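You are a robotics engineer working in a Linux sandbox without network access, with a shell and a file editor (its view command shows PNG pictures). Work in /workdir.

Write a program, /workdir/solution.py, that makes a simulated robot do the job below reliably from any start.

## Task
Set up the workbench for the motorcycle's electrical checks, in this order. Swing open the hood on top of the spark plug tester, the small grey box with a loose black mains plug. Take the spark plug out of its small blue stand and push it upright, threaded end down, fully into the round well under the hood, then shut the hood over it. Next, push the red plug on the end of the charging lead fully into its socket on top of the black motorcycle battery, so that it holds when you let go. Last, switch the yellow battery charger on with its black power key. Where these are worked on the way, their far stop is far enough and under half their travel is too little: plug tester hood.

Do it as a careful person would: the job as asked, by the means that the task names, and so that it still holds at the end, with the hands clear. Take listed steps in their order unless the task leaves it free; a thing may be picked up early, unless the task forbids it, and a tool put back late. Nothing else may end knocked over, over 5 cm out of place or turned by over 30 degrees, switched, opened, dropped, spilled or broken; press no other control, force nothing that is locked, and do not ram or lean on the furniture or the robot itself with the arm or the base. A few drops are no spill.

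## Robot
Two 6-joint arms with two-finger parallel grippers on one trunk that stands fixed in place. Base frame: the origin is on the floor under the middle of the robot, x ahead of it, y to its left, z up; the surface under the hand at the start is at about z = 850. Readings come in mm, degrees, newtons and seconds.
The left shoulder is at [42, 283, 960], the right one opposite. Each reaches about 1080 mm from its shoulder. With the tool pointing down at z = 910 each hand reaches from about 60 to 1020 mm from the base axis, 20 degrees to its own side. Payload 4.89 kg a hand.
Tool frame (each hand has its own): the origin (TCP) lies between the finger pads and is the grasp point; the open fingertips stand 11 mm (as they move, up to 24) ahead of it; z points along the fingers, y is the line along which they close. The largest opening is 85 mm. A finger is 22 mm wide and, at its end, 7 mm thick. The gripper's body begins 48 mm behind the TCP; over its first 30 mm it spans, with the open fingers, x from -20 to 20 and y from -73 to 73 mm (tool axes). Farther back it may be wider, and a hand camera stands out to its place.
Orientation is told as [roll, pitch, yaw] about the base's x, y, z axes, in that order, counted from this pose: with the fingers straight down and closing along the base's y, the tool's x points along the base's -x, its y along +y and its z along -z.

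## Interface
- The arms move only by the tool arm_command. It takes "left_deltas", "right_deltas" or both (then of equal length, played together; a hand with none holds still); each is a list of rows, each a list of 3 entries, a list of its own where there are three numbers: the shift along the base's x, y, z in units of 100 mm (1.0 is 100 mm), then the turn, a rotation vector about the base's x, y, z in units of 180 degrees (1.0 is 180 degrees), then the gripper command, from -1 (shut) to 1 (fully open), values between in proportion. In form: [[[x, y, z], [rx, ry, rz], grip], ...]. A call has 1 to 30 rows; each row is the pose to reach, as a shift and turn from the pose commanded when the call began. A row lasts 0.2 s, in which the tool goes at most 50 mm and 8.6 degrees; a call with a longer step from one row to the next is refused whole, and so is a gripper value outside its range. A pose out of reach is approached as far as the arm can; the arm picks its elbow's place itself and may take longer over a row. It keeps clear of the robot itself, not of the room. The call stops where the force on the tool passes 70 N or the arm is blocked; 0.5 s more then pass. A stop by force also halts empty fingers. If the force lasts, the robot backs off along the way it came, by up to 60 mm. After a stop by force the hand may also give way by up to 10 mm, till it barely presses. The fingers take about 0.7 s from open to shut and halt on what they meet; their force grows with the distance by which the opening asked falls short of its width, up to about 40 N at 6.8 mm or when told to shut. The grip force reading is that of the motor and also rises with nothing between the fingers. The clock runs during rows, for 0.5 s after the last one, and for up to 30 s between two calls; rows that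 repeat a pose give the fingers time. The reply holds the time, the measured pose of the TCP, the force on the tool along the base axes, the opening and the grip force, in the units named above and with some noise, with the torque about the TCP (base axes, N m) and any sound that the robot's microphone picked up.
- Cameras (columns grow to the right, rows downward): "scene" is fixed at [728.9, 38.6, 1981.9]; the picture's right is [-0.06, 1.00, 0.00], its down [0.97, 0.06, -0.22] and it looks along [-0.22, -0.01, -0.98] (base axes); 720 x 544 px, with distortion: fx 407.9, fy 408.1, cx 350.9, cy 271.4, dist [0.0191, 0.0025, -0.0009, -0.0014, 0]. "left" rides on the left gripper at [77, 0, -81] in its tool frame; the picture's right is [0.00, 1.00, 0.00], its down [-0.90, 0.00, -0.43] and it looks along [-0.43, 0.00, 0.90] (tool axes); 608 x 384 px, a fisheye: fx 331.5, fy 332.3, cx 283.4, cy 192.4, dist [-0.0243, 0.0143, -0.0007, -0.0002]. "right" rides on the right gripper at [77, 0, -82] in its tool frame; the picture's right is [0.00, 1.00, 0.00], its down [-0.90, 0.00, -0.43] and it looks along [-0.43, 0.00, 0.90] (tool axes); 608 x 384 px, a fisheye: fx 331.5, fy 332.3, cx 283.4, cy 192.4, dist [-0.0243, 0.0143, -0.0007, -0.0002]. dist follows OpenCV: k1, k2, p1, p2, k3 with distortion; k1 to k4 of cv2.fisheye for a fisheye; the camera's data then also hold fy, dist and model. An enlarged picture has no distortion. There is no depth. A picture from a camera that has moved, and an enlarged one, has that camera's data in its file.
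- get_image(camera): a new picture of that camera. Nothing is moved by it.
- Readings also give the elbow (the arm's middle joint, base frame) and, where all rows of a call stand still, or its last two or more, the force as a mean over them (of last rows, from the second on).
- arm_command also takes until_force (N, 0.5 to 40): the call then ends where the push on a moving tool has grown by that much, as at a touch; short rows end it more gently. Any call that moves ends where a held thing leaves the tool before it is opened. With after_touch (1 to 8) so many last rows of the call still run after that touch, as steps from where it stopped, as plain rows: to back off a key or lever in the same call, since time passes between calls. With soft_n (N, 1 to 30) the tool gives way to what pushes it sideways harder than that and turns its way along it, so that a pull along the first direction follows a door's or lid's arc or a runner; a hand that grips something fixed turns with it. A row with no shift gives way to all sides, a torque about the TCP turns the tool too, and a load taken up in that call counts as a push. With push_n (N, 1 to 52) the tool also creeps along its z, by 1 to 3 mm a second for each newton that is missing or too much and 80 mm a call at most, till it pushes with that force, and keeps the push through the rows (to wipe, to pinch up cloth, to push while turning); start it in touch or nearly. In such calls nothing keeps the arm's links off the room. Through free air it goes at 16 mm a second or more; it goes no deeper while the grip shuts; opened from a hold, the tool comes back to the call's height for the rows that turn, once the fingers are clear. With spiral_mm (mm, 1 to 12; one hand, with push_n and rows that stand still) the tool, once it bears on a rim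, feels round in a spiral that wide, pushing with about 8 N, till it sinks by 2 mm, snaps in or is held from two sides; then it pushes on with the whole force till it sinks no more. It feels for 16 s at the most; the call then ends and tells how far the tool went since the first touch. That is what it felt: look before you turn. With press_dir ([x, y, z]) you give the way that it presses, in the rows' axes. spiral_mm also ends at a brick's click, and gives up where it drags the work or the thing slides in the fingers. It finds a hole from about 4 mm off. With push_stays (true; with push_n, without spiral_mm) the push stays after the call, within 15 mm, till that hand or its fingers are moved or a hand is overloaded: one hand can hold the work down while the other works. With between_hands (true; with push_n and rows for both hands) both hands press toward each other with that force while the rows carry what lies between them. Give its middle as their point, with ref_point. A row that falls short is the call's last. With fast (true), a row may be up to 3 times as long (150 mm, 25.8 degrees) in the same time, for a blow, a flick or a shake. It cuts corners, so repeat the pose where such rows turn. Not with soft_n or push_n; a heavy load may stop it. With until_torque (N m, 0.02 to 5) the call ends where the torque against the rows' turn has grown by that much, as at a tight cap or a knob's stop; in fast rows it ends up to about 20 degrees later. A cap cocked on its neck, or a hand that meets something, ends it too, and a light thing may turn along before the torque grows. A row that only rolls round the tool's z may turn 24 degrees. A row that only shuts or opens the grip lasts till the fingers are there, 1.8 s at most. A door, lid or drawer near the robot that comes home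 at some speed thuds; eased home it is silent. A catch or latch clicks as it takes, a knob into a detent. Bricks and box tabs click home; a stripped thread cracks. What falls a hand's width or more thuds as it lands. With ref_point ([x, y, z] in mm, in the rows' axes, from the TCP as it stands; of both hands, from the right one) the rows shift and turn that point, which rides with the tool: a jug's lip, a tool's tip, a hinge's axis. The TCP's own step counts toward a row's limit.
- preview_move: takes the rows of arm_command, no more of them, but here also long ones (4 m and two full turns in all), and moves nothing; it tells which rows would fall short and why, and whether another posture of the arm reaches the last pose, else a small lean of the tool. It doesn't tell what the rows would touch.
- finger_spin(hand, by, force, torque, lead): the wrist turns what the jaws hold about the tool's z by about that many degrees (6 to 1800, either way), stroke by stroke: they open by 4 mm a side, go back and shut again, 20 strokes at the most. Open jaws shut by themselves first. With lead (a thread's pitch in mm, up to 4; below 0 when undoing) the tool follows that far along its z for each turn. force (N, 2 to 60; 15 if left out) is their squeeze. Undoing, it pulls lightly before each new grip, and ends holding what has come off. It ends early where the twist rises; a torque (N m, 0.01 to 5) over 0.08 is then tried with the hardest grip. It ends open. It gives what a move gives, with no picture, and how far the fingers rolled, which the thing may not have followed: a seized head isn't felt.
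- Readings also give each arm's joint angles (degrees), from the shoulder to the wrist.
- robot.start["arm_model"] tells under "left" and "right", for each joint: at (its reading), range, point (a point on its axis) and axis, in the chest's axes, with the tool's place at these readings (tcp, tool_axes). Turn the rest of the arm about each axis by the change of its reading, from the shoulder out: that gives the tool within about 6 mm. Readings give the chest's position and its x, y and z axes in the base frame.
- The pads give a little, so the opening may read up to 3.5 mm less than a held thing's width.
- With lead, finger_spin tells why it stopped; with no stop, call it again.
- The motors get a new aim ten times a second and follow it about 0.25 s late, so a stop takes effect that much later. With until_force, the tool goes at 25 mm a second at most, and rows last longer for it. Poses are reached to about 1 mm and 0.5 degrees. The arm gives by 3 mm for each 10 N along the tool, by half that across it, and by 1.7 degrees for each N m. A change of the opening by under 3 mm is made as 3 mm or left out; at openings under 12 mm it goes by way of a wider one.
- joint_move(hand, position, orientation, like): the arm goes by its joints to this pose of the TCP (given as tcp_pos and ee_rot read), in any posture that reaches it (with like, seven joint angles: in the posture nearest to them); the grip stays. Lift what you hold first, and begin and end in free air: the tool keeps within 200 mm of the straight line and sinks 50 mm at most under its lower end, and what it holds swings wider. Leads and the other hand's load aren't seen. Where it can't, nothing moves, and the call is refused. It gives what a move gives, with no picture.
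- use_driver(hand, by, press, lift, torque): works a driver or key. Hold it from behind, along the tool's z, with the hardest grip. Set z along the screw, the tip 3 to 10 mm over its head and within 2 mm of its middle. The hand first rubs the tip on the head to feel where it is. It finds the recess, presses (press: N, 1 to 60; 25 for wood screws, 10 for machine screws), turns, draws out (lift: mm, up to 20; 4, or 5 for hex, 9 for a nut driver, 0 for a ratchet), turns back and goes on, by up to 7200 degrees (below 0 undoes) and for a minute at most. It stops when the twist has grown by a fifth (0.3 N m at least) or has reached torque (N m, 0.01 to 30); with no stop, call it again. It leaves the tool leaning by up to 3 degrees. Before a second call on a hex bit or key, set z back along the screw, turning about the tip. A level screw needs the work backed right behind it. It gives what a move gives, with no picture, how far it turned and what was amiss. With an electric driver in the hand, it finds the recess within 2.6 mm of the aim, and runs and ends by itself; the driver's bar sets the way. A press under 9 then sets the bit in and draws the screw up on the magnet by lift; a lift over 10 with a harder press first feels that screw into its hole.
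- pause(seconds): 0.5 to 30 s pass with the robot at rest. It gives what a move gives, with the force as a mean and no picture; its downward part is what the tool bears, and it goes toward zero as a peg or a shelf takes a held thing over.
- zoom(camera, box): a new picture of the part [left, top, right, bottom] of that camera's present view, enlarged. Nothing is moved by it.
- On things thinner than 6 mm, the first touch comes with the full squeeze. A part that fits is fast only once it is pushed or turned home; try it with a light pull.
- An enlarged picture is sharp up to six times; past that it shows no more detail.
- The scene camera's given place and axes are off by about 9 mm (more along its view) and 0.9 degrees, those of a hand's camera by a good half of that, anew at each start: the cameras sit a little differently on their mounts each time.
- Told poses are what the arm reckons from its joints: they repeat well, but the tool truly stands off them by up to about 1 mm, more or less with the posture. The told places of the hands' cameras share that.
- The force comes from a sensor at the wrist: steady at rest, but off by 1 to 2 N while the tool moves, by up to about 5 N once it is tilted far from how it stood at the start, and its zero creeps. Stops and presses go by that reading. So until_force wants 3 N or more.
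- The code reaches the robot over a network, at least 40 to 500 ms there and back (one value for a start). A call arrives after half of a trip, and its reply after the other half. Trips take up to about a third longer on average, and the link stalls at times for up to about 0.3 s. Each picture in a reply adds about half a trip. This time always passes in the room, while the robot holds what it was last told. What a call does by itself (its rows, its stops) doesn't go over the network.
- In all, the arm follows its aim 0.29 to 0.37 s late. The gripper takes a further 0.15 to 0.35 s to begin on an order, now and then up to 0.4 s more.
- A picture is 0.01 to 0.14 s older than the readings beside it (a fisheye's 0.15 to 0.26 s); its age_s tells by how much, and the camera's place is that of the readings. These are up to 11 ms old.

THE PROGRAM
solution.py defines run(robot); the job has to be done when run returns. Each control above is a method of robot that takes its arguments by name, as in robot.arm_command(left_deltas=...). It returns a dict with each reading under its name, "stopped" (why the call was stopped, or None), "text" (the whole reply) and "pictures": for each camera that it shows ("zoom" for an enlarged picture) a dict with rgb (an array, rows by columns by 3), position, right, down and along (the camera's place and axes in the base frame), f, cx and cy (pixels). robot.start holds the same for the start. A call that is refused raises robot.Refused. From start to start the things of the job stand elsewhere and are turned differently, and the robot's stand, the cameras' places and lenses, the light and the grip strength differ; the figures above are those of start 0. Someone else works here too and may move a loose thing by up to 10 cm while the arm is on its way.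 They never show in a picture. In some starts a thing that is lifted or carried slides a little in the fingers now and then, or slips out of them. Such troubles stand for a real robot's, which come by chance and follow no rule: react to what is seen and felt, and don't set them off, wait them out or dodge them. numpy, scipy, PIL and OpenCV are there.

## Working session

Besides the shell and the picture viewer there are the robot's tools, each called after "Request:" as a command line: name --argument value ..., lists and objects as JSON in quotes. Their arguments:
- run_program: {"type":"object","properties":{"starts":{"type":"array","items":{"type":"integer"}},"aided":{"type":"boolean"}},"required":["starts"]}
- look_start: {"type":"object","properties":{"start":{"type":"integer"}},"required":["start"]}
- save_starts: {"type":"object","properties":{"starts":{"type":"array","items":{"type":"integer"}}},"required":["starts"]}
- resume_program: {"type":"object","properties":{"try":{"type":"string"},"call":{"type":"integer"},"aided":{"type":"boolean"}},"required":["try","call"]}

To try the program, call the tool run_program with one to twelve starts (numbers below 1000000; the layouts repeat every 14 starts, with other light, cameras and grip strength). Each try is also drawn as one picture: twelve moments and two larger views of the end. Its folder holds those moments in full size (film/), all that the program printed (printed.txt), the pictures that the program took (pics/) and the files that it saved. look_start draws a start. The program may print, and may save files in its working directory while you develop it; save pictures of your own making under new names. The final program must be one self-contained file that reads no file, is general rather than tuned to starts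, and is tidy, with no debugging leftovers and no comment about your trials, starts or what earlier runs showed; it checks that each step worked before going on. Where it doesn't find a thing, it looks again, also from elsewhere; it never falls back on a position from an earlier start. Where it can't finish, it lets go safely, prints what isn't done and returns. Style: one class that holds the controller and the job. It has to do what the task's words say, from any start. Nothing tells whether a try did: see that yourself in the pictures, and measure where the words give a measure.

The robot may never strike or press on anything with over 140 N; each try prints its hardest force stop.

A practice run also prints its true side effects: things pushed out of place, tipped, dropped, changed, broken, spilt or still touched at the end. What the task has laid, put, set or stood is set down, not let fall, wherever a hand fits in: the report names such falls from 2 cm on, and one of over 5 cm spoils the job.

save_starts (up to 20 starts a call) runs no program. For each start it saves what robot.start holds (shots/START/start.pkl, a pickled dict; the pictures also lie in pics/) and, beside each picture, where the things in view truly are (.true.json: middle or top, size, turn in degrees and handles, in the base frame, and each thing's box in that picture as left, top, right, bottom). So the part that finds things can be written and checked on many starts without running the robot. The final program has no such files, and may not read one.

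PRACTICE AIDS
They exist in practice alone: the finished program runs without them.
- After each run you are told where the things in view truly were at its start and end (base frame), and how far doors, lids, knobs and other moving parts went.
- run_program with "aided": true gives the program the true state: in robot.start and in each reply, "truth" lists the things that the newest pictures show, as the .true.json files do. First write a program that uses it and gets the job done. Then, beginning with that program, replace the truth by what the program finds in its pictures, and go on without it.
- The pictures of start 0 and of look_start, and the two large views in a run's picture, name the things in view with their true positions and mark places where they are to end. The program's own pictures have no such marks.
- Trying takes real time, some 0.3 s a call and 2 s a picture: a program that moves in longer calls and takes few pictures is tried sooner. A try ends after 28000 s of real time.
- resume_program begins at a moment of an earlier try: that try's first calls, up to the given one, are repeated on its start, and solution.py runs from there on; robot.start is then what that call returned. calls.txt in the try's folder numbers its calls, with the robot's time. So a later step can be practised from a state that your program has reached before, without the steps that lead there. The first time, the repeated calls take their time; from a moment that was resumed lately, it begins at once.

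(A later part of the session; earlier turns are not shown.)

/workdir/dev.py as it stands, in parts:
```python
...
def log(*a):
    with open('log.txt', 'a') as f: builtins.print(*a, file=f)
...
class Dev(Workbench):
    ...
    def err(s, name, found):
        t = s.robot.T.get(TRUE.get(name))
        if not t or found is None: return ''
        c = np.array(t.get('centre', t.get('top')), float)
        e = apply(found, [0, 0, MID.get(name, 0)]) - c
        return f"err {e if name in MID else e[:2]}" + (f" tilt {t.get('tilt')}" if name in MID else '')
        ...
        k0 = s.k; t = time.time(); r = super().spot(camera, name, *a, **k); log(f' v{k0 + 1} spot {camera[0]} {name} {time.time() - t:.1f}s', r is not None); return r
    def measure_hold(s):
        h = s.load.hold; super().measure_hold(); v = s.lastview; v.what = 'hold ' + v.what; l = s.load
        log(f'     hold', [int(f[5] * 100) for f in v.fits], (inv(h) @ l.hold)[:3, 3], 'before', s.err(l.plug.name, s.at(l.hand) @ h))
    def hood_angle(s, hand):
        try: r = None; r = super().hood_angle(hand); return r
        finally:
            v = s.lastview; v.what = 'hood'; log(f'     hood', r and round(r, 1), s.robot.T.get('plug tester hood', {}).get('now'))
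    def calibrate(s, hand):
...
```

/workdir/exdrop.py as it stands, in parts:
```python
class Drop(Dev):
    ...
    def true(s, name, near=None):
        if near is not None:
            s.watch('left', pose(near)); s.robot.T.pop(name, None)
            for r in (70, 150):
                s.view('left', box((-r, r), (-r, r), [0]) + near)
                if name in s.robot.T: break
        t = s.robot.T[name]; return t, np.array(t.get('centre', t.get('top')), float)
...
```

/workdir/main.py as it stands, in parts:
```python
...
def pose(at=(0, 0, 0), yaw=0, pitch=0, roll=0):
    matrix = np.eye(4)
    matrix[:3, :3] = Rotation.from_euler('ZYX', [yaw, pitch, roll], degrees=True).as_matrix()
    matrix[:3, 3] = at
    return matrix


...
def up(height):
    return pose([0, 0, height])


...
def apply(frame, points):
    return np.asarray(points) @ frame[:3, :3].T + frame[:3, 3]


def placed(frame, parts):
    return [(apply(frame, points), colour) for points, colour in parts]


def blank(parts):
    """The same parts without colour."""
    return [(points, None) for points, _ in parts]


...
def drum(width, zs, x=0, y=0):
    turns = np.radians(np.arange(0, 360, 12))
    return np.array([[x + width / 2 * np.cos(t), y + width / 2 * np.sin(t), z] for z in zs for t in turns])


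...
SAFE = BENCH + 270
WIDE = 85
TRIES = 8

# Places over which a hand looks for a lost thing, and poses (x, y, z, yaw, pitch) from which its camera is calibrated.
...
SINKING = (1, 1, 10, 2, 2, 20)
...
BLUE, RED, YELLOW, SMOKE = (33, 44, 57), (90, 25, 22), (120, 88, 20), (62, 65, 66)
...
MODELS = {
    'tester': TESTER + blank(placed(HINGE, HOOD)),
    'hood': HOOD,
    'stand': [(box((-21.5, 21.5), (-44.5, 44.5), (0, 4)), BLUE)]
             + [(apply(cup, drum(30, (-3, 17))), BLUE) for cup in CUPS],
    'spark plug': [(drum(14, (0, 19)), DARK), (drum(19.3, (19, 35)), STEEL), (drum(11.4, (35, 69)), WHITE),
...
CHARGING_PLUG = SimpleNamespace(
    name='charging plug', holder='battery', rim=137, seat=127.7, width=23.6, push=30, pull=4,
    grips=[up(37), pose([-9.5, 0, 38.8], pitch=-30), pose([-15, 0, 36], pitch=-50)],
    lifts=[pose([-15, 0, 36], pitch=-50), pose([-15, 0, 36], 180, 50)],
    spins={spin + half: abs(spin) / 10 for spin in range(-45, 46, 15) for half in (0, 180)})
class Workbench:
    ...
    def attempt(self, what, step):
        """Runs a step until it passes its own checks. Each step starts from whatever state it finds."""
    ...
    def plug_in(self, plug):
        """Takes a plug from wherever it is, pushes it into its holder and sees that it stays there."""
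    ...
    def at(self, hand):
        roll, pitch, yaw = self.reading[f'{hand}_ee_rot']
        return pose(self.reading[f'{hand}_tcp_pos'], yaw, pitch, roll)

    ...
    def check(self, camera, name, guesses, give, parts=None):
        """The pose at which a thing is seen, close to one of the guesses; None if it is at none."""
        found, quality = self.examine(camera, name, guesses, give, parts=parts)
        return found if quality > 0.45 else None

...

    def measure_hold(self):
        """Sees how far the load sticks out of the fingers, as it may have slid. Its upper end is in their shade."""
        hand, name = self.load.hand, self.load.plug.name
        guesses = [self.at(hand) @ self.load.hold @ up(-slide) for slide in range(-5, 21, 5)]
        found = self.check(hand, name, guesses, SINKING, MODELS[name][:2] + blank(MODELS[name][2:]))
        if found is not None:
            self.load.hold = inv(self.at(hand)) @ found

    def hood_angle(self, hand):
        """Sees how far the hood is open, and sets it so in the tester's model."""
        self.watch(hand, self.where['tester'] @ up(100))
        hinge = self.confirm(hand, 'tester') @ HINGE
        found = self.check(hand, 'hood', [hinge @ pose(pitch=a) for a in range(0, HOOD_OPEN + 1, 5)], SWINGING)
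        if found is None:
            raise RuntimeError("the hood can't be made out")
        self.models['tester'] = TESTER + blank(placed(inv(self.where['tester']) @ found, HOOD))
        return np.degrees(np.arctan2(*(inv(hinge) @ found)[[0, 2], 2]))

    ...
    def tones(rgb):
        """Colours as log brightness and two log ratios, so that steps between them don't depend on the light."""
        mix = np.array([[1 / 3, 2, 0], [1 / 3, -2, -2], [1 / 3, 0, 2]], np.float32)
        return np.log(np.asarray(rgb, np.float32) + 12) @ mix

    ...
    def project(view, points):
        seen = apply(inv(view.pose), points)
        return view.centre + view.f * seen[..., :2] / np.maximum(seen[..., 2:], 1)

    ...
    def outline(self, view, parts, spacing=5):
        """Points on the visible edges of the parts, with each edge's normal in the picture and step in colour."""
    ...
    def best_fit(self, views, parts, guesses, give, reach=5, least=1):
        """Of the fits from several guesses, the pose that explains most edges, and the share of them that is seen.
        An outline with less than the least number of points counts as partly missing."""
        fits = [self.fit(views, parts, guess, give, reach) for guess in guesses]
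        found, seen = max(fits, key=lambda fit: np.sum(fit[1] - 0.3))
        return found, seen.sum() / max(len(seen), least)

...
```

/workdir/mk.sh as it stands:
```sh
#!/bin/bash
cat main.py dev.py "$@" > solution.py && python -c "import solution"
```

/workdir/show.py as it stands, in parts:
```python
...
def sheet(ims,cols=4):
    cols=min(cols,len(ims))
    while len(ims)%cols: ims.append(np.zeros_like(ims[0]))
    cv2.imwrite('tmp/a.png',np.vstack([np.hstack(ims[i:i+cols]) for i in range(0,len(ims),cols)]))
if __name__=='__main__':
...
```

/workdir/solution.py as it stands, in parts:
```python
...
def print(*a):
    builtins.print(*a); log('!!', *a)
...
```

```bash
cd /workdir; cp main.py solution.py; cat > th.py <<'E'
import glob, pickle, sys, importlib, numpy as np, cv2
from types import SimpleNamespace
import main as M
from main import *
np.set_printoptions(precision=1, suppress=True, linewidth=200)
def load(f):
    d = pickle.load(open(f, 'rb')); v = SimpleNamespace(**d)
    rgb = cv2.imdecode(v.png, 1)[:, :, ::-1]; v.rgb = rgb
    v.tones = cv2.GaussianBlur(Workbench.tones(rgb), (0, 0), 1); v.f_ = f
    return v
def holds():
    try: return [load(f) for f in pickle.load(open('tmp/holds.pkl', 'rb'))]
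    except FileNotFoundError: pass
    fs = [f for f in sorted(glob.glob('runs/035_*/v*.pkl')) if 'hold_true' in pickle.load(open(f, 'rb'))]
    pickle.dump(fs, open('tmp/holds.pkl', 'wb')); return holds()
def lean(hold): return np.degrees(np.arctan2(hold[0, 2], hold[2, 2]))
if __name__ == '__main__':
    for v in holds():
        t = v.T[v.plugname]; true = v.at @ v.hold_true
        c = apply(true, [0, 0, 15 if 'ch' in v.plugname else 41])
        e = np.degrees(np.arccos(true[2, 2]))
        print(v.f_[9:], v.plugname[:5], 'lean true %.0f before %.0f' % (lean(v.hold_true), lean(v.hold_before)), 'world tilt %.0f' % e, t['tilt'], c - t['centre'], 'fit lean %.0f q %.2f' % (lean(inv(v.at) @ v.best[4]), v.best[5]), (inv(true) @ v.best[4])[:3, 3])
E
python th.py; grep -h TROUBLE runs/035*/log.txt
```

```text
start0/v033.pkl charg lean true -0 before -0 world tilt 0 0 [-1.8 -0.4  1.6] fit lean 0 q 0.86 [ 0.3 -0.2 -1.6]
start0/v042.pkl charg lean true 9 before -0 world tilt 9 10 [-1.4 -0.3  4.2] fit lean -0 q 0.43 [-2.7  2.6 -5. ]
start0/v066.pkl charg lean true -0 before -0 world tilt 0 1 [-0.2 -0.6 -0.1] fit lean -0 q 0.87 [ 0.1  0.2 -0.6]
start0/v083.pkl spark lean true 15 before 15 world tilt 0 1 [-1.6 -0.1 -0.1] fit lean 15 q 0.86 [-0.1 -0.2  1. ]
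start0/v093.pkl spark lean true 9 before 15 world tilt 7 6 [-0.3  0.1  0.2] fit lean 15 q 0.55 [-1.7  5.4  3.9]
start0/v103.pkl spark lean true 18 before 15 world tilt 3 3 [-1.   0.3 -0.4] fit lean 16 q 0.80 [ 1.9  2.  -1.2]
start1/v033.pkl charg lean true 0 before 0 world tilt 0 0 [ 0.5 -0.6  0.6] fit lean 0 q 0.85 [ 0.2  0.3 -1. ]
start1/v042.pkl charg lean true 13 before -0 world tilt 13 12 [-0.2  0.1 -0.4] fit lean 0 q 0.48 [ 3.5  3.3 -0.2]
start1/v051.pkl charg lean true 11 before 0 world tilt 11 9 [0.1 0.2 1. ] fit lean 0 q 0.50 [ 4.   2.2 -1. ]
start1/v060.pkl charg lean true 1 before 0 world tilt 1 1 [0.2 0.4 0.5] fit lean 0 q 0.91 [ 0.7  0.1 -0.9]
start1/v069.pkl charg lean true 20 before -0 world tilt 20 20 [ 0.3 -0.3  0.5] fit lean -0 q 0.47 [ 9.6  0.1 -1. ]
start1/v086.pkl spark lean true 15 before 15 world tilt 0 0 [ 0.2 -0.5  0.1] fit lean 15 q 0.81 [-0.   0.1  0.3]
start1/v096.pkl spark lean true 4 before 15 world tilt 11 11 [-0.3 -0.8  1.5] fit lean 15 q 0.30 [-8.7  2.   6.4]
start1/v106.pkl spark lean true 6 before 15 world tilt 9 9 [0.3 1.  0.9] fit lean 15 q 0.43 [ 2.  -6.5  5.1]
start11/v033.pkl charg lean true 0 before 0 world tilt 0 0 [ 0.6 -0.2 -0.3] fit lean 0 q 0.93 [ 0.2  0.6 -0.8]
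start11/v042.pkl charg lean true 8 before -0 world tilt 8 10 [-0.3  0.   1.2] fit lean 0 q 0.66 [ 2.8  0.6 -1.2]
start11/v051.pkl charg lean true 22 before 0 world tilt 22 22 [-0.4  0.3  0.7] fit lean 0 q 0.39 [ 8.3 -0.1 -0.3]
start11/v060.pkl charg lean true -22 before 0 world tilt 23 19 [0.1 0.5 0.3] fit lean 0 q 0.44 [-9.2 -0.   2.8]
start11/v069.pkl charg lean true 21 before 0 world tilt 21 21 [ 1.1 -0.4  0.9] fit lean 0 q 0.44 [ 8.1 -4.6 -1.8]
start11/v086.pkl spark lean true 15 before 15 world tilt 0 0 [-0.5  1.1  0.3] fit lean 15 q 0.68 [-0.2 -0.1  0.3]
start11/v096.pkl spark lean true 13 before 15 world tilt 3 3 [-0.3  0.5  0.6] fit lean 15 q 0.58 [-2.3  0.   2. ]
start11/v106.pkl spark lean true 24 before 15 world tilt 9 10 [ 2.7  1.1 23.7] fit lean 15 q 0.31 [ 7.8  4.4 -5.4]
start2004/v033.pkl charg lean true -0 before -0 world tilt 0 1 [0.7 0.2 0. ] fit lean -0 q 0.65 [-0.1  0.  -0.3]
start2004/v042.pkl charg lean true 4 before 0 world tilt 4 4 [ 0.8 -0.6  0.2] fit lean 0 q 0.78 [ 0.8  1.3 -0.5]
start2004/v051.pkl charg lean true -20 before -0 world tilt 19 21 [-0.4 -0.3  0.4] fit lean -0 q 0.44 [7.6 2.  0.5]
start2004/v060.pkl charg lean true -2 before 0 world tilt 2 1 [ 0.  -0.7 -0.1] fit lean -0 q 0.74 [0.9 0.7 0.6]
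start2004/v069.pkl charg lean true 8 before -0 world tilt 8 7 [ 2.3  1.  -1. ] fit lean 0 q 0.46 [ 2.9  0.9 -0.7]
start2004/v086.pkl spark lean true 15 before 15 world tilt 0 1 [ 1.6 -1.4 -0.1] fit lean 15 q 0.69 [-0.3  0.1  0.5]
start2004/v096.pkl spark lean true 3 before 15 world tilt 12 12 [ 0.7 -0.4  0.4] fit lean 15 q 0.38 [-8.8  2.5  7.4]
start2007/v041.pkl charg lean true 16 before -0 world tilt 16 16 [-0.1 -0.8  1. ] fit lean -0 q 0.42 [-6.7 -1.8 -0.7]
start2007/v050.pkl charg lean true -13 before -0 world tilt 14 12 [ 3.2 -0.6  2.2] fit lean 0 q 0.50 [-5.5  0.3 -1.8]
start2007/v059.pkl charg lean true -2 before 0 world tilt 2 3 [-0.  -1.6  0.7] fit lean 0 q 0.82 [-0.8  0.4 -0.1]
start2007/v068.pkl charg lean true 22 before -0 world tilt 22 21 [ 1.1  1.2 -0.4] fit lean -1 q 0.42 [7.4 4.4 0. ]
start2007/v085.pkl spark lean true 15 before 15 world tilt 0 1 [ 0.  -0.9 14.7] fit lean 15 q 0.75 [  0.1   0.2 -13.4]
start2007/v095.pkl spark lean true 16 before 15 world tilt 1 1 [-1.2 -0.8  3.3] fit lean 15 q 0.67 [ 0.1  1.2 -2.4]
start2007/v105.pkl spark lean true 24 before 15 world tilt 9 9 [ 0.4 -0.5  0.2] fit lean 15 q 0.48 [-0.3 -8.9 -3.5]
start3/v033.pkl charg lean true -0 before -0 world tilt 0 2 [ 0.  -0.7  0. ] fit lean -0 q 0.82 [-0.2  0.2 -0. ]
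start3/v042.pkl charg lean true 10 before 0 world tilt 9 9 [-0.5 -1.1  0.5] fit lean 1 q 0.53 [ 3.6  0.1 -0.9]
start3/v051.pkl charg lean true -9 before 0 world tilt 9 3 [-0.4  0.1  0.5] fit lean -0 q 0.63 [-3.2  0.1  0.7]
start3/v060.pkl charg lean true -3 before 0 world tilt 3 3 [ 0.3 -0.  -0.2] fit lean 0 q 0.75 [-1.   0.1 -0.2]
start3/v084.pkl spark lean true 15 before 15 world tilt 0 0 [-0.3 -0.6 -0.3] fit lean 15 q 0.79 [-0.1  0.  -0.1]
start3/v094.pkl spark lean true 19 before 15 world tilt 5 5 [ 0.4  0.4 -0.9] fit lean 15 q 0.65 [-4.3  0.  -1.5]
start3/v104.pkl spark lean true 26 before 15 world tilt 11 10 [-1.7  0.3  0.2] fit lean 15 q 0.56 [ 4.9  8.5 -1.6]
start6/v033.pkl charg lean true 0 before 0 world tilt 0 0 [ 0.8 -0.  -1.2] fit lean 0 q 0.87 [-0.1  0.2  0.2]
start6/v042.pkl charg lean true -20 before -0 world tilt 20 19 [-0.8  0.3  0.2] fit lean -0 q 0.33 [-7.3  2.1  0.3]
start6/v051.pkl charg lean true 23 before -0 world tilt 24 25 [-0.1 -0.2 -0.1] fit lean -0 q 0.45 [-9.1  0.   0.1]
start6/v060.pkl charg lean true -10 before -0 world tilt 10 12 [-1.  -1.2  1.9] fit lean -0 q 0.45 [-3.6  0.2 -0.8]
start6/v084.pkl spark lean true 15 before 15 world tilt 0 0 [ 0.4  1.1 -0.9] fit lean 15 q 0.80 [ 0.1 -0.2  0. ]
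start6/v094.pkl spark lean true 32 before 15 world tilt 16 16 [-1.2 -0.4 -0.2] fit lean 15 q 0.50 [ 11.4 -11.3  -2.6]
start6/v104.pkl spark lean true 4 before 15 world tilt 12 11 [-0.1 -0.3 -0.9] fit lean 15 q 0.35 [-2.5  8.4  6.5]
start8/v033.pkl charg lean true -0 before -0 world tilt 0 0 [-0.6 -0.2 -0.2] fit lean -0 q 0.83 [ 0.1  0.2 -0.5]
start8/v042.pkl charg lean true -18 before 0 world tilt 18 18 [-0.5 -0.1  0.5] fit lean 0 q 0.50 [-6.9 -0.4  1.1]
start8/v051.pkl charg lean true 0 before -0 world tilt 0 1 [-0.5  0.5  0.6] fit lean -0 q 0.83 [ 0.2  0.1 -0.7]
start8/v060.pkl charg lean true 28 before 0 world tilt 28 28 [ 0.6  0.7 -0.2] fit lean -0 q 0.36 [12.1  0.3 -0.3]
start8/v069.pkl charg lean true 31 before 0 world tilt 31 32 [ 0.7 -0.1 -0.6] fit lean 0 q 0.38 [13.  -7.7 -4.4]
start8/v086.pkl spark lean true 15 before 15 world tilt 0 0 [-0.6  0.6  0.6] fit lean 15 q 0.86 [-0.1  0.1  0.4]
start8/v096.pkl spark lean true 28 before 15 world tilt 13 14 [-0.9  0.1  0.4] fit lean 15 q 0.60 [-11.9  -3.   -3.4]
start8/v106.pkl spark lean true 11 before 15 world tilt 4 4 [-0.5 -0.1  0.8] fit lean 15 q 0.66 [-1.   3.2  2.1]
TROUBLE the place is out of reach
TROUBLE it slipped out of the fingers
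TROUBLE the fingers stand at 18 mm instead of 11
TROUBLE it slipped out of the fingers
TROUBLE the place is out of reach
TROUBLE the place is out of reach
TROUBLE the place is out of reach
TROUBLE the hand has no way to get at the charging plug
```

```bash
cd /workdir; cat > th2.py <<'E'
from th import *
import time
from multiprocessing import Pool
W = Workbench.__new__(Workbench)
def one(args):
    v, give, step = args
    name = v.plugname; parts = MODELS[name][:2] + blank(MODELS[name][2:])
    pads = v.at @ up(-15)
    guesses = [pads @ pose(pitch=p) @ up(15) @ v.hold_before @ up(-s) for s in range(-5, 21, 5) for p in range(-30, 31, step)]
    t = time.time(); found, q = W.best_fit([v], parts, guesses, give, 5, 80)
    hold = inv(v.at) @ found; tr = v.T[name]
    mid = 15 if 'ch' in name else 41
    return v.f_[9:], name[:5], lean(v.hold_true), lean(hold), np.degrees(np.arctan2(hold[1, 2], hold[2, 2])), np.degrees(np.arccos(found[2, 2])), tr['tilt'], q, hold[:3, 3] - v.hold_true[:3, 3], apply(found, [0, 0, mid]) - tr['centre'], time.time() - t
if __name__ == '__main__':
    give = eval(sys.argv[1]); step = int(sys.argv[2]); vs = holds()
    with Pool(4) as p: R = p.map(one, [(v, give, step) for v in vs])
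    for r in sorted(R, key=lambda r: (r[1], r[2])): print('%-20s %s true %4.0f fit %4.0f side %3.0f | tilt %3.0f %3d q %.2f' % r[:8], r[8], r[9], '%.1fs' % r[10])
E
nproc; python th2.py "(3,3,10,10,10,20)" 10
```

```text
2
start11/v060.pkl     charg true  -22 fit  -18 side  -1 | tilt  19  19 q 0.75 [ 0.   0.2 -2. ] [ 0.6  1.4 -1.3] 2.5s
start2004/v051.pkl   charg true  -20 fit  -22 side  -0 | tilt  22  21 q 0.73 [-3.2  0.1  3.6] [3.  1.7 3.8] 2.8s
start6/v042.pkl      charg true  -20 fit  -19 side   2 | tilt  19  19 q 0.83 [-0.5  0.1 -0.3] [-1.   1.  -0.1] 2.8s
start8/v042.pkl      charg true  -18 fit  -14 side  -0 | tilt  15  18 q 0.89 [ 0.5  0.4 -2.5] [ 0.9  0.7 -1.7] 1.2s
start2007/v050.pkl   charg true  -13 fit   19 side  -0 | tilt  19  12 q 0.92 [-9.8 -0.2 -2.2] [ 1.9 -0.8 -0.4] 2.7s
start6/v060.pkl      charg true  -10 fit  -11 side  -3 | tilt  11  12 q 0.83 [ 1.9  0.9 -2.4] [-0.1  0.3 -0.5] 2.7s
start3/v051.pkl      charg true   -9 fit   -6 side   0 | tilt   6   3 q 0.86 [-2.7 -0.1  1.7] [-2.2 -0.8  2.3] 2.5s
start3/v060.pkl      charg true   -3 fit    2 side   0 | tilt   2   3 q 0.88 [ 0.7 -0.1 -3. ] [ 2.1  1.  -3.1] 2.7s
start2004/v060.pkl   charg true   -2 fit   -5 side   2 | tilt   5   1 q 0.80 [-0.4 -0.9  1.5] [0.4 0.4 1.3] 2.8s
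start2007/v059.pkl   charg true   -2 fit   -2 side  -1 | tilt   3   3 q 0.87 [-0.1  0.7 -0.4] [-0.1 -1.3  0.3] 2.6s
start0/v066.pkl      charg true   -0 fit    2 side   0 | tilt   3   1 q 0.91 [ 0.8  0.3 -2. ] [ 1.2 -0.4 -2.1] 2.6s
start3/v033.pkl      charg true   -0 fit   -4 side  -0 | tilt   4   2 q 0.87 [-1.   0.4  2.1] [-1.9 -0.2  2.1] 2.5s
start2004/v033.pkl   charg true   -0 fit    2 side  -1 | tilt   2   1 q 0.68 [ 1.3  0.4 -2.4] [-1.   0.9 -2.4] 2.8s
start8/v033.pkl      charg true   -0 fit    4 side   1 | tilt   4   0 q 0.89 [ 0.9  0.3 -2.4] [ 1.5  0.2 -2.6] 1.6s
start0/v033.pkl      charg true   -0 fit    2 side   1 | tilt   3   0 q 0.88 [ 1.2 -0.3 -3.2] [ 0.1 -0.4 -1.6] 2.6s
start8/v051.pkl      charg true    0 fit    1 side   0 | tilt   1   1 q 0.84 [ 0.6  0.1 -1.4] [ 0.2  0.9 -0.9] 2.0s
start1/v033.pkl      charg true    0 fit   -5 side   1 | tilt   5   0 q 0.83 [-0.   0.4  1.2] [-0.7  0.4  1.7] 2.6s
start6/v033.pkl      charg true    0 fit   -2 side   0 | tilt   2   0 q 0.88 [-0.4  0.2  1.1] [-0.   0.4 -0. ] 2.8s
start11/v033.pkl     charg true    0 fit   -5 side   0 | tilt   6   0 q 0.97 [0.4 0.4 0.9] [-0.5 -0.6  0.6] 2.4s
start1/v060.pkl      charg true    1 fit    4 side  -0 | tilt   4   1 q 0.89 [ 2.1 -0.1 -3.8] [ 3.   1.3 -3.4] 2.6s
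start2004/v042.pkl   charg true    4 fit   -2 side   1 | tilt   2   4 q 0.85 [0.4 0.5 1.2] [-0.4 -1.   1.4] 2.7s
start2004/v069.pkl   charg true    8 fit   17 side   1 | tilt  17   7 q 0.92 [-1.6 -0.  -0.3] [ 3.   1.6 -1.8] 2.6s
start11/v042.pkl     charg true    8 fit    9 side  -0 | tilt   9  10 q 0.90 [ 0.5  0.2 -1.9] [ 0.3  0.6 -0.7] 2.7s
start0/v042.pkl      charg true    9 fit    9 side   0 | tilt   9  10 q 0.67 [-0.8  0.4 -4.3] [-1.2 -1.  -0.1] 2.7s
start3/v042.pkl      charg true   10 fit   14 side  -0 | tilt  13   9 q 0.92 [ 0.2  0.4 -1.6] [ 0.8 -0.7 -1.3] 2.7s
start1/v051.pkl      charg true   11 fit    9 side  -1 | tilt   9   9 q 0.93 [ 1.4  0.3 -1.3] [ 0.7  0.7 -0.2] 2.7s
start1/v042.pkl      charg true   13 fit   11 side  -1 | tilt  10  12 q 0.95 [ 1.2 -0.5 -0.7] [ 0.5  0.1 -1. ] 2.6s
start2007/v041.pkl   charg true   16 fit   21 side   1 | tilt  21  16 q 0.87 [ 0.7  0.3 -1.2] [-1.8 -1.8 -0.5] 2.7s
start1/v069.pkl      charg true   20 fit   30 side  -3 | tilt  30  20 q 0.91 [-2.   0.5  1.4] [ 0.6 -0.2  0.7] 2.7s
start11/v069.pkl     charg true   21 fit   28 side  -2 | tilt  28  21 q 0.94 [-1.1  0.8 -0.3] [ 1.3  0.1 -0.1] 2.5s
start2007/v068.pkl   charg true   22 fit   22 side  -0 | tilt  22  21 q 0.97 [-0.5 -0.   0.1] [ 0.9  0.7 -0.3] 2.6s
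start11/v051.pkl     charg true   22 fit   24 side  -1 | tilt  24  22 q 1.00 [ 0.4  0.3 -1. ] [ 0.3  0.8 -0.5] 2.6s
start6/v051.pkl      charg true   23 fit   23 side   0 | tilt  23  25 q 0.87 [ 1.2  0.  -1.1] [-0.5 -1.2 -1.2] 2.7s
start8/v060.pkl      charg true   28 fit   29 side   1 | tilt  29  28 q 1.00 [ 0.7 -0.2 -1. ] [ 1.6  0.9 -1.3] 2.1s
start8/v069.pkl      charg true   31 fit   34 side  -0 | tilt  34  32 q 0.99 [-0.2  0.4  0.2] [ 1.   0.3 -0.8] 1.3s
start2004/v096.pkl   spark true    3 fit    4 side   1 | tilt  12  12 q 0.53 [ 0.4  0.1 -0.2] [ 1.6 -0.2  0.4] 2.7s
start6/v104.pkl      spark true    4 fit    3 side  -0 | tilt  12  11 q 0.65 [-1.6  0.2  4. ] [-3.2  0.1  2.5] 2.0s
start1/v096.pkl      spark true    4 fit    4 side   1 | tilt  11  11 q 0.60 [ 0.6  0.1 -1.7] [ 1.1 -0.3  0.1] 2.7s
start1/v106.pkl      spark true    6 fit    6 side  -0 | tilt   9   9 q 0.65 [ 0.5 -0.1 -0.2] [0.6 0.6 0.8] 2.3s
start0/v093.pkl      spark true    9 fit    9 side  -0 | tilt   6   6 q 0.81 [-3.3  0.   6.6] [-4.9 -0.2  5.7] 2.5s
start8/v106.pkl      spark true   11 fit   11 side  -0 | tilt   4   4 q 0.84 [-1.7  0.1  3.6] [-3.2 -0.1  3.8] 2.1s
start11/v096.pkl     spark true   13 fit   13 side   0 | tilt   2   3 q 0.63 [-1.  0.  2.] [-1.3  0.5  2.3] 2.8s
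start0/v083.pkl      spark true   15 fit   15 side  -1 | tilt   1   1 q 0.88 [ 0.4  0.1 -0.1] [-0.7 -0.3 -0. ] 2.7s
start2007/v085.pkl   spark true   15 fit   15 side  -0 | tilt   0   1 q 0.75 [ -3.9   0.  -12.1] [-0.4 -0.9  2. ] 2.3s
start2004/v086.pkl   spark true   15 fit   15 side   1 | tilt   1   1 q 0.71 [-0.4  0.3  1.3] [ 0.7 -0.8  1. ] 2.7s
start6/v084.pkl      spark true   15 fit   16 side  -0 | tilt   1   0 q 0.80 [ 0.4 -0.1 -1.1] [ 1.7  0.8 -1.8] 2.5s
start1/v086.pkl      spark true   15 fit   15 side   0 | tilt   1   0 q 0.81 [ 0.3  0.1 -0.5] [ 0.9 -0.3 -0.3] 2.7s
start8/v086.pkl      spark true   15 fit   15 side   0 | tilt   0   0 q 0.86 [ 0.  -0.1  0.8] [-1.   0.7  1.4] 1.1s
start11/v086.pkl     spark true   15 fit   15 side  -1 | tilt   1   0 q 0.70 [ 0.3 -0.1 -0.2] [0.1 0.6 0.2] 2.8s
start3/v084.pkl      spark true   15 fit   15 side   0 | tilt   0   0 q 0.81 [ 0.2  0.1 -0.5] [ 0.1 -0.4 -0.8] 2.7s
start2007/v095.pkl   spark true   16 fit   16 side  -0 | tilt   1   1 q 0.70 [ 0.1  0.1 -2.4] [-0.6 -1.   1.1] 2.4s
start0/v103.pkl      spark true   18 fit   19 side  -0 | tilt   4   3 q 0.89 [ 1.3  0.  -2.5] [ 1.2  0.3 -2.4] 2.6s
start3/v094.pkl      spark true   19 fit   20 side   0 | tilt   5   5 q 0.79 [-1.9  0.2  5.1] [-2.2  0.7  3.5] 2.8s
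start2007/v105.pkl   spark true   24 fit   24 side  -1 | tilt   9   9 q 0.78 [-0.2  0.   1.4] [ 0.  -1.3  1.5] 2.7s
start11/v106.pkl     spark true   24 fit   24 side   0 | tilt  10  10 q 0.73 [ -9.4  -0.1 -20.1] [-0.8  1.1  1.8] 2.7s
start3/v104.pkl      spark true   26 fit   24 side  -0 | tilt  10  10 q 0.83 [1.7 0.5 0.5] [-1.2  0.6  1.3] 2.7s
start8/v096.pkl      spark true   28 fit   21 side  -0 | tilt   5  14 q 0.89 [3.4 0.2 0.2] [-2.7  0.1  2.2] 1.8s
start6/v094.pkl      spark true   32 fit   32 side  -1 | tilt  17  16 q 0.88 [0.3 1.1 2.3] [-1.2 -0.3  2. ] 2.4s
```

```bash
cd /workdir; cat > th3.py <<'E'
from th import *
W = Workbench.__new__(Workbench)
want = sys.argv[1:]
tiles = []
for v in holds():
    if not any(w in v.f_ for w in want): continue
    name = v.plugname; parts = MODELS[name][:2] + blank(MODELS[name][2:])
    pads = v.at @ up(-15)
    guesses = [pads @ pose(pitch=p) @ up(15) @ v.hold_before @ up(-s) for s in range(-5, 21, 5) for p in range(-30, 31, 10)]
    found, q = W.best_fit([v], parts, guesses, (3,3,10,10,10,20), 5, 80)
    im = v.rgb.copy()
    im = np.clip(im * 1.6, 0, 255).astype(np.uint8)
    for f, col in ((v.at @ v.hold_true, (0, 255, 0)), (found, (255, 255, 0))):
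        p = W.outline(v, placed(f, parts))[0]
        for x, y in W.project(v, p): cv2.circle(im, (int(x), int(y)), 1, col, -1)
    c = W.project(v, apply(found, [[0, 0, 15]]))[0].astype(int); s = int(v.f * 26 / norm(found[:3, 3] - v.pose[:3, 3]))
    im = cv2.getRectSubPix(im, (2 * s, 2 * s), tuple(map(float, c)))
    im = cv2.resize(im, (500, 500)); cv2.putText(im, v.f_[9:], (5, 20), 0, .6, (255, 255, 255)); tiles.append(im)
while len(tiles) % 3: tiles.append(tiles[0] * 0)
cv2.imwrite('tmp/a.png', np.vstack([np.hstack(tiles[i:i + 3]) for i in range(0, len(tiles), 3)])[:, :, ::-1])
E
python th3.py start1/v069 start2004/v069 start1/v033 start1/v060 start11/v060 start2007/v050
```

```text
(no output)
```

View /workdir/tmp/a.png

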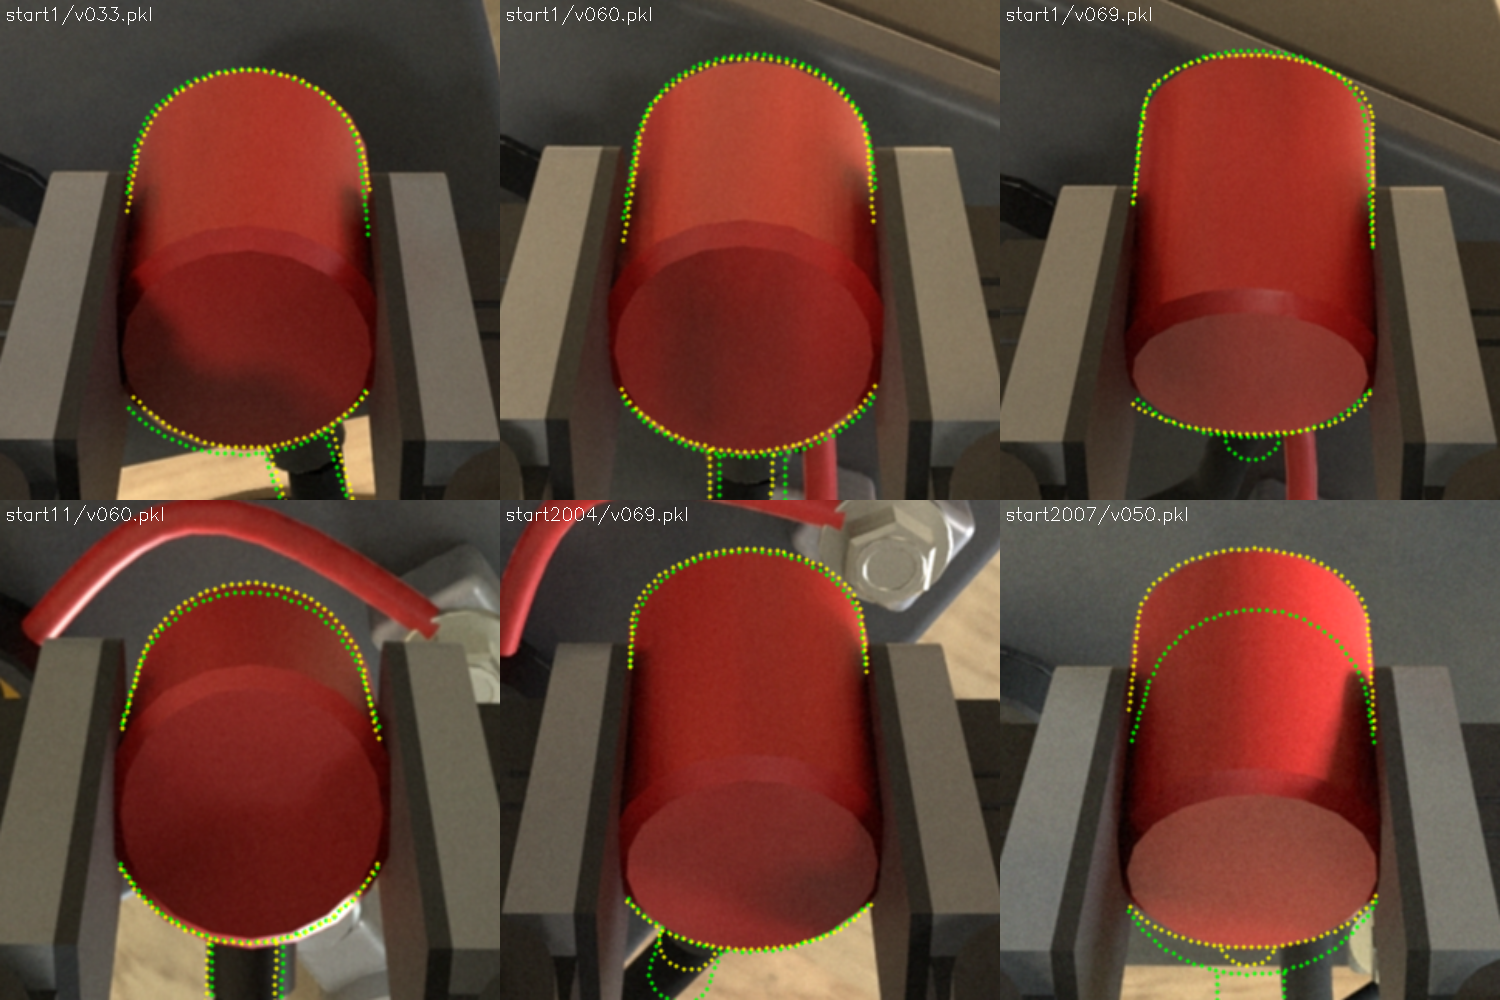

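```bash
cd /workdir; cat > th4.py <<'E'
from th import *
import itertools
from multiprocessing import Pool
W = Workbench.__new__(Workbench)
VS = [v for v in holds() if 'ch' in v.plugname and '2007/v050' not in v.f_]
def model(w, c0, d0, c1, d1, h):
    return [MODELS['charging plug'][0], (np.vstack([drum(w - 2 * d0, [0]), drum(w, (c0, h - c1)), drum(w - 2 * d1, [h])]), RED)]
def test(a):
    parts = model(*a); out = []
    for v in VS:
        pads = v.at @ up(-15)
        guesses = [pads @ pose(pitch=p) @ up(15) @ v.hold_true for p in (-7, 7)]
        found, q = W.best_fit([v], parts, guesses, (3, 3, 10, 10, 10, 20), 5, 80)
        hold = inv(v.at) @ found; tr = v.T[v.plugname]
        t = lean(v.hold_true); t = t if abs(t) < 5 else np.sign(t) * tr['tilt']
        out.append([lean(hold) - t, *(apply(found, [0, 0, 15]) - tr['centre']), q, t])
    out = np.array(out)
    return a, out.mean(0), out.std(0), np.abs(out).max(0), np.polyfit(out[:, 5], out[:, 0], 1)[0]
if __name__ == '__main__':
    with Pool(2) as p:
        for a, m, s, x, k in p.imap(test, eval(sys.argv[1])): print(a, 'mean', m[:4], 'q%.2f' % m[4], 'sd', s[:4], 'max', x[:4], 'slope %.2f' % k, flush=True)
E
python th4.py "[(23.6,.01,0,1,1,29.5)]+[(w,c,d,c1,d1,h) for w in (23.6,24) for c,d in ((1,.5),(2,1),(1,1)) for c1,d1 in ((2,1),(2,.6)) for h in (29.5,30)]"
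```

```text
(23.6, 0.01, 0, 1, 1, 29.5) mean [ 0.1  0.1 -0.1 -0.2] q0.84 sd [4.8 0.9 0.6 1. ] max [8.7 2.9 1.3 2.3] slope 0.05
(23.6, 1, 0.5, 2, 1, 29.5) mean [ 2.8 -0.1 -0.   0.2] q0.86 sd [4.1 0.9 0.6 0.9] max [9.6 2.1 1.5 2.1] slope 0.08
(23.6, 1, 0.5, 2, 1, 30) mean [ 1.  -0.1 -0.  -0.2] q0.84 sd [4.5 0.9 0.6 0.9] max [9.1 2.5 1.4 3. ] slope 0.06
(23.6, 1, 0.5, 2, 0.6, 29.5) mean [ 2.1 -0.1 -0.1 -0.2] q0.85 sd [4.6 0.9 0.6 1. ] max [9.7 2.3 1.5 2.8] slope 0.11
(23.6, 1, 0.5, 2, 0.6, 30) mean [-0.1 -0.1 -0.1 -0.5] q0.83 sd [4.9 1.  0.6 0.9] max [9.6 2.6 1.4 3.2] slope 0.10
(23.6, 2, 1, 2, 1, 29.5) mean [ 3.7 -0.4 -0.2  0.5] q0.87 sd [3.2 0.8 0.6 0.9] max [9.  2.2 1.3 2.1] slope 0.01
(23.6, 2, 1, 2, 1, 30) mean [ 2.8 -0.3 -0.1 -0.1] q0.86 sd [3.9 0.9 0.6 0.9] max [9.4 2.2 1.3 2.7] slope 0.08
(23.6, 2, 1, 2, 0.6, 29.5) mean [ 2.8 -0.3 -0.2  0.1] q0.86 sd [3.7 0.9 0.6 1. ] max [8.9 2.2 1.3 2.1] slope 0.05
(23.6, 2, 1, 2, 0.6, 30) mean [ 1.  -0.2 -0.1 -0.5] q0.85 sd [4.6 0.9 0.6 0.9] max [9.1 2.2 1.3 3. ] slope 0.03
(23.6, 1, 1, 2, 1, 29.5) mean [ 1.9 -0.1 -0.1  0.1] q0.86 sd [4.6 0.9 0.7 1. ] max [9.4 2.  1.6 1.8] slope -0.06
(23.6, 1, 1, 2, 1, 30) mean [ 2.4 -0.  -0.  -0.5] q0.86 sd [4.  0.9 0.6 1. ] max [9.7 2.2 1.3 2.7] slope 0.04
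(23.6, 1, 1, 2, 0.6, 29.5) mean [ 1.3 -0.  -0.1 -0.3] q0.86 sd [4.8 0.9 0.6 1. ] max [9.6 1.9 1.6 2. ] slope -0.08
(23.6, 1, 1, 2, 0.6, 30) mean [ 0.3 -0.  -0.  -0.7] q0.85 sd [5.  1.  0.6 1.1] max [10.   2.4  1.4  3. ] slope -0.02
(24, 1, 0.5, 2, 1, 29.5) mean [-0.8  0.1  0.  -0.3] q0.86 sd [4.1 0.9 0.7 0.9] max [7.6 2.5 1.4 2.3] slope -0.09
(24, 1, 0.5, 2, 1, 30) mean [-1.2  0.1  0.  -0.8] q0.85 sd [4.1 1.  0.7 1.1] max [8.6 2.8 1.4 3.2] slope -0.06
(24, 1, 0.5, 2, 0.6, 29.5) mean [-1.4  0.1 -0.  -0.7] q0.86 sd [4.1 1.  0.7 1. ] max [8.5 2.7 1.4 2.6] slope -0.07
(24, 1, 0.5, 2, 0.6, 30) mean [-3.3  0.  -0.  -1. ] q0.85 sd [3.8 1.  0.7 1. ] max [9.1 2.4 1.6 3.5] slope -0.02
(24, 2, 1, 2, 1, 29.5) mean [ 2.4 -0.  -0.  -0.1] q0.87 sd [4.  0.9 0.6 0.9] max [9.3 1.9 1.4 2.1] slope 0.02
(24, 2, 1, 2, 1, 30) mean [ 0.3  0.  -0.  -0.6] q0.86 sd [4.5 0.9 0.6 1. ] max [8.7 2.2 1.4 2.9] slope -0.04
(24, 2, 1, 2, 0.6, 29.5) mean [ 0.4 -0.1 -0.1 -0.4] q0.86 sd [4.5 0.8 0.6 0.9] max [8.6 2.  1.5 2.3] slope -0.04
(24, 2, 1, 2, 0.6, 30) mean [-1.1  0.  -0.1 -1. ] q0.86 sd [4.4 0.9 0.6 1. ] max [8.9 2.2 1.4 3.3] slope -0.10
(24, 1, 1, 2, 1, 29.5) mean [-0.7  0.1 -0.  -0.2] q0.86 sd [4.4 0.8 0.6 0.9] max [8.  2.1 1.4 2.1] slope -0.13
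(24, 1, 1, 2, 1, 30) mean [-0.7  0.2 -0.  -0.8] q0.86 sd [4.3 0.9 0.7 1.1] max [8.3 2.6 1.4 2.9] slope -0.09
(24, 1, 1, 2, 0.6, 29.5) mean [-1.5  0.2 -0.  -0.8] q0.86 sd [4.3 0.8 0.6 1. ] max [8.5 2.4 1.4 2.4] slope -0.17
(24, 1, 1, 2, 0.6, 30) mean [-2.8  0.1 -0.  -1.1] q0.86 sd [3.9 1.  0.7 1.1] max [8.8 2.7 1.4 3.2] slope -0.09
```

```bash
cd /workdir; cat > th5.py <<'E'
from th import *
import time
from multiprocessing import Pool
W = Workbench.__new__(Workbench)
VS = [v for v in holds()]
def model(w, c0, d0, c1, d1, h):
    return [MODELS['charging plug'][0], (np.vstack([drum(w - 2 * d0, [0]), drum(w, (c0, h - c1)), drum(w - 2 * d1, [h])]), RED)]
def one(args):
    i, give, step, shape = args; v = VS[i]
    name = v.plugname; parts = MODELS[name][:2] + blank(MODELS[name][2:])
    if 'ch' in name and shape: parts = model(*shape)
    pads = v.at @ up(-15)
    slid = [v.at @ v.hold_before @ up(-s) for s in range(-5, 21, 5)]
    f0, q0 = W.best_fit([v], parts, slid, SINKING, 5, 80)
    found, q = W.best_fit([v], parts, [pads @ pose(pitch=p) @ inv(pads) @ g for g in slid for p in range(-35, 36, step)], give, 5, 80)
    hold = inv(v.at) @ found; tr = v.T[name]; mid = 15 if 'ch' in name else 41
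    t = lean(v.hold_true) - lean(v.hold_before); t = t if abs(t) < 5 else np.sign(t) * tr['tilt']
    if '2007/v050' in v.f_: t = 12
    return ['ch' in name, t, lean(hold) - lean(v.hold_before) - t, *(apply(found, [0, 0, mid]) - tr['centre']), q0, q]
if __name__ == '__main__':
    for give, step, shape in eval(sys.argv[1]):
        with Pool(2) as p: R = np.array(p.map(one, [(i, give, step, shape) for i in range(len(VS)) if not shape or 'ch' in VS[i].plugname]))
        print(give, step, shape)
        for k in (1, 0):
            r = R[R[:, 0] == k]
            if len(r):
                print('  ', k, 'mean', r[:, 2:6].mean(0), 'sd', r[:, 2:6].std(0), 'max', np.abs(r[:, 2:6]).max(0))
                r = r[np.argsort(np.abs(r[:, 1]))]
                print('     ', ' '.join('%d:%d' % (abs(x[1]), 100 * (x[7] - x[6])) for x in r), flush=True)
E
time python th5.py "[(SINKING,5,None),(SINKING,5,(23.8,2,1,2,1,29.6)),((1,1,10,2,5,20),5,(23.8,2,1,2,1,29.6))]"
```

```text
(1, 1, 10, 2, 2, 20) 5 None
   1 mean [ 0.5  0.2 -0.1 -0.6] sd [3.  0.9 0.8 1.1] max [8.  2.9 2.1 4.8]
      0:0 0:0 0:0 0:0 0:0 0:0 0:0 0:0 0:0 0:0 2:0 2:0 2:7 3:18 3:0 7:40 9:35 9:42 10:38 10:21 12:38 12:45 12:30 16:38 18:31 19:25 19:49 20:40 21:54 21:29 21:52 22:53 25:39 28:69 32:51
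   0 mean [-0.5  0.1  0.   0.2] sd [2.3 1.1 0.6 1.1] max [8.8 2.9 1.2 2.7]
      0:0 0:0 0:0 0:0 0:0 0:0 0:0 0:0 1:0 2:2 3:11 3:16 4:13 6:19 9:22 9:18 10:41 10:27 11:31 11:30 12:11 14:30 16:34
(1, 1, 10, 2, 2, 20) 5 (23.8, 2, 1, 2, 1, 29.6)
   1 mean [ 2.9 -0.1 -0.1 -0.3] sd [3.1 0.9 0.8 1.1] max [8.7 2.9 2.8 4.5]
      0:3 0:3 0:0 0:1 0:8 0:2 0:26 0:0 0:5 0:0 2:0 2:0 2:0 3:0 3:28 7:46 9:39 9:42 10:45 10:25 12:46 12:47 12:25 16:36 18:36 19:23 19:46 20:49 21:60 21:24 21:57 22:62 25:43 28:66 32:50
(1, 1, 10, 2, 5, 20) 5 (23.8, 2, 1, 2, 1, 29.6)
   1 mean [ 2.7  0.  -0.  -0.1] sd [2.9 0.8 0.6 0.8] max [7.6 2.  1.8 2.3]
      0:3 0:3 0:0 0:2 0:7 0:0 0:26 0:2 0:3 0:0 2:0 2:0 2:0 3:0 3:26 7:44 9:40 9:42 10:43 10:25 12:47 12:47 12:24 16:39 18:39 19:23 19:45 20:49 21:57 21:23 21:57 22:62 25:43 28:66 32:52
real	3m34.587s
user	6m14.489s
sys	0m1.754s
```

```bash
cd /workdir; cat ed.py; python - <<'E'
s = open('main.py').read()
a = s.index('    def measure_hold(self):'); b = s.index('    def hood_angle(self, hand):')
s = s[:a] + '''    def measure_hold(self):
        """Sees how the load sits in the fingers, as it may have slid or swung. Its upper end is in their shade."""
        hand, name, hold = self.load.hand, self.load.plug.name, self.load.hold
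        guesses = [self.at(hand) @ PADS @ pose(pitch=swing) @ inv(PADS) @ hold @ up(-slide)
                   for swing in sorted(range(-35, 36, 5), key=abs) for slide in range(-5, 21, 5)]
        found = self.check(hand, name, guesses, SINKING, MODELS[name][:2] + blank(MODELS[name][2:]))
        if found is not None:
            self.load.hold = inv(self.at(hand)) @ found
        if self.load.hold[:3, 2] @ hold[:3, 2] < 0.99:
            raise RuntimeError('it has swung between the fingers')

''' + s[b:]
s = s.replace("WIDE = 85\n", "WIDE = 85\nPADS = up(-15)\n")
open('main.py', 'w').write(s)
d = open('dev.py').read()
a = d.index('    def measure_hold(s):'); b = d.index('    def hood_angle(s, hand):')
d = d[:a] + '''    def measure_hold(s):
        h = s.load.hold
        try: super().measure_hold()
        finally:
            v = s.lastview; v.what = 'hold ' + v.what; l = s.load; lean = lambda x: np.degrees(np.arctan2(x[0, 2], x[2, 2]))
            log(f'     hold lean {lean(h):.0f} -> {lean(l.hold):.0f}', (inv(h) @ l.hold)[:3, 3], 'before', s.err(l.plug.name, s.at(l.hand) @ h))
''' + d[b:]
open('dev.py', 'w').write(d)
E
cat > expiv.py <<'E'


class Fault(Dev):
    def command(s, hand, poses, **o):
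        super().command(hand, poses, **o)
        if getattr(s, 'pushing', 0) and 'push_n' not in o: log('      ease', s.at(hand)[:3, 3], np.array(s.reading[hand + '_contact_force']))
    def push_home(s):
        s.pushing = 1; l = s.load
        try: super().push_home()
        finally:
            s.pushing = 0; s.robot.get_image(camera=l.hand)
            log('   TRUTH', {k: x for k, x in s.robot.T.get(l.plug.name, {}).items() if k not in ('box', 'name', 'size')})
    def pick(s, plug, grips):
        e, s.e = s.e, 0
        if not e: return super().pick(plug, grips)
        P = PADS @ pose(pitch=e) @ inv(PADS)
        super().pick(plug, [g @ P for g in grips[:1]])
        s.load.hold = P @ s.load.hold
    def run(s):
        rng = np.random.default_rng(int(abs(s.at('left')[0, 3]) * 10 + s.lens['left']['f'] * 100))
        s.e = 0; s.attempt('survey', s.survey)
        for plug, es in ((CHARGING_PLUG, [rng.uniform(-32, -18), rng.uniform(-18, -6), rng.uniform(6, 25), rng.uniform(-32, -18)]),):
            for e in es:
                s.e = e; log('PIVOT', plug.name, round(e, 1))
                ok = s.attempt('plug', lambda: s.plug_in(plug))
                log('RESULT', ok, {k: x for k, x in s.robot.T.get(plug.name, {}).items() if k not in ('box', 'name', 'size')})
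                if not ok: return
Dev = Fault
E
./mk.sh expiv.py
```

```text
import re,sys
class Ed:
    def __init__(s,f='main.py'): s.f=f; s.t=open(f).read()
    def sub(s,a,b):
        assert s.t.count(a)==1,(s.t.count(a),a); s.t=s.t.replace(a,b)
    def method(s,name,text):
        m=re.search(r'(    @staticmethod\n)?    def %s\(.*?\n(?=\n    def |\n    @|\n    # |\n\ndef )'%name,s.t,re.S); assert m,name
        s.t=s.t[:m.start()]+text.lstrip('\n')+s.t[m.end()+(0 if text else 1):]
    def save(s): open(s.f,'w').write(s.t)
```

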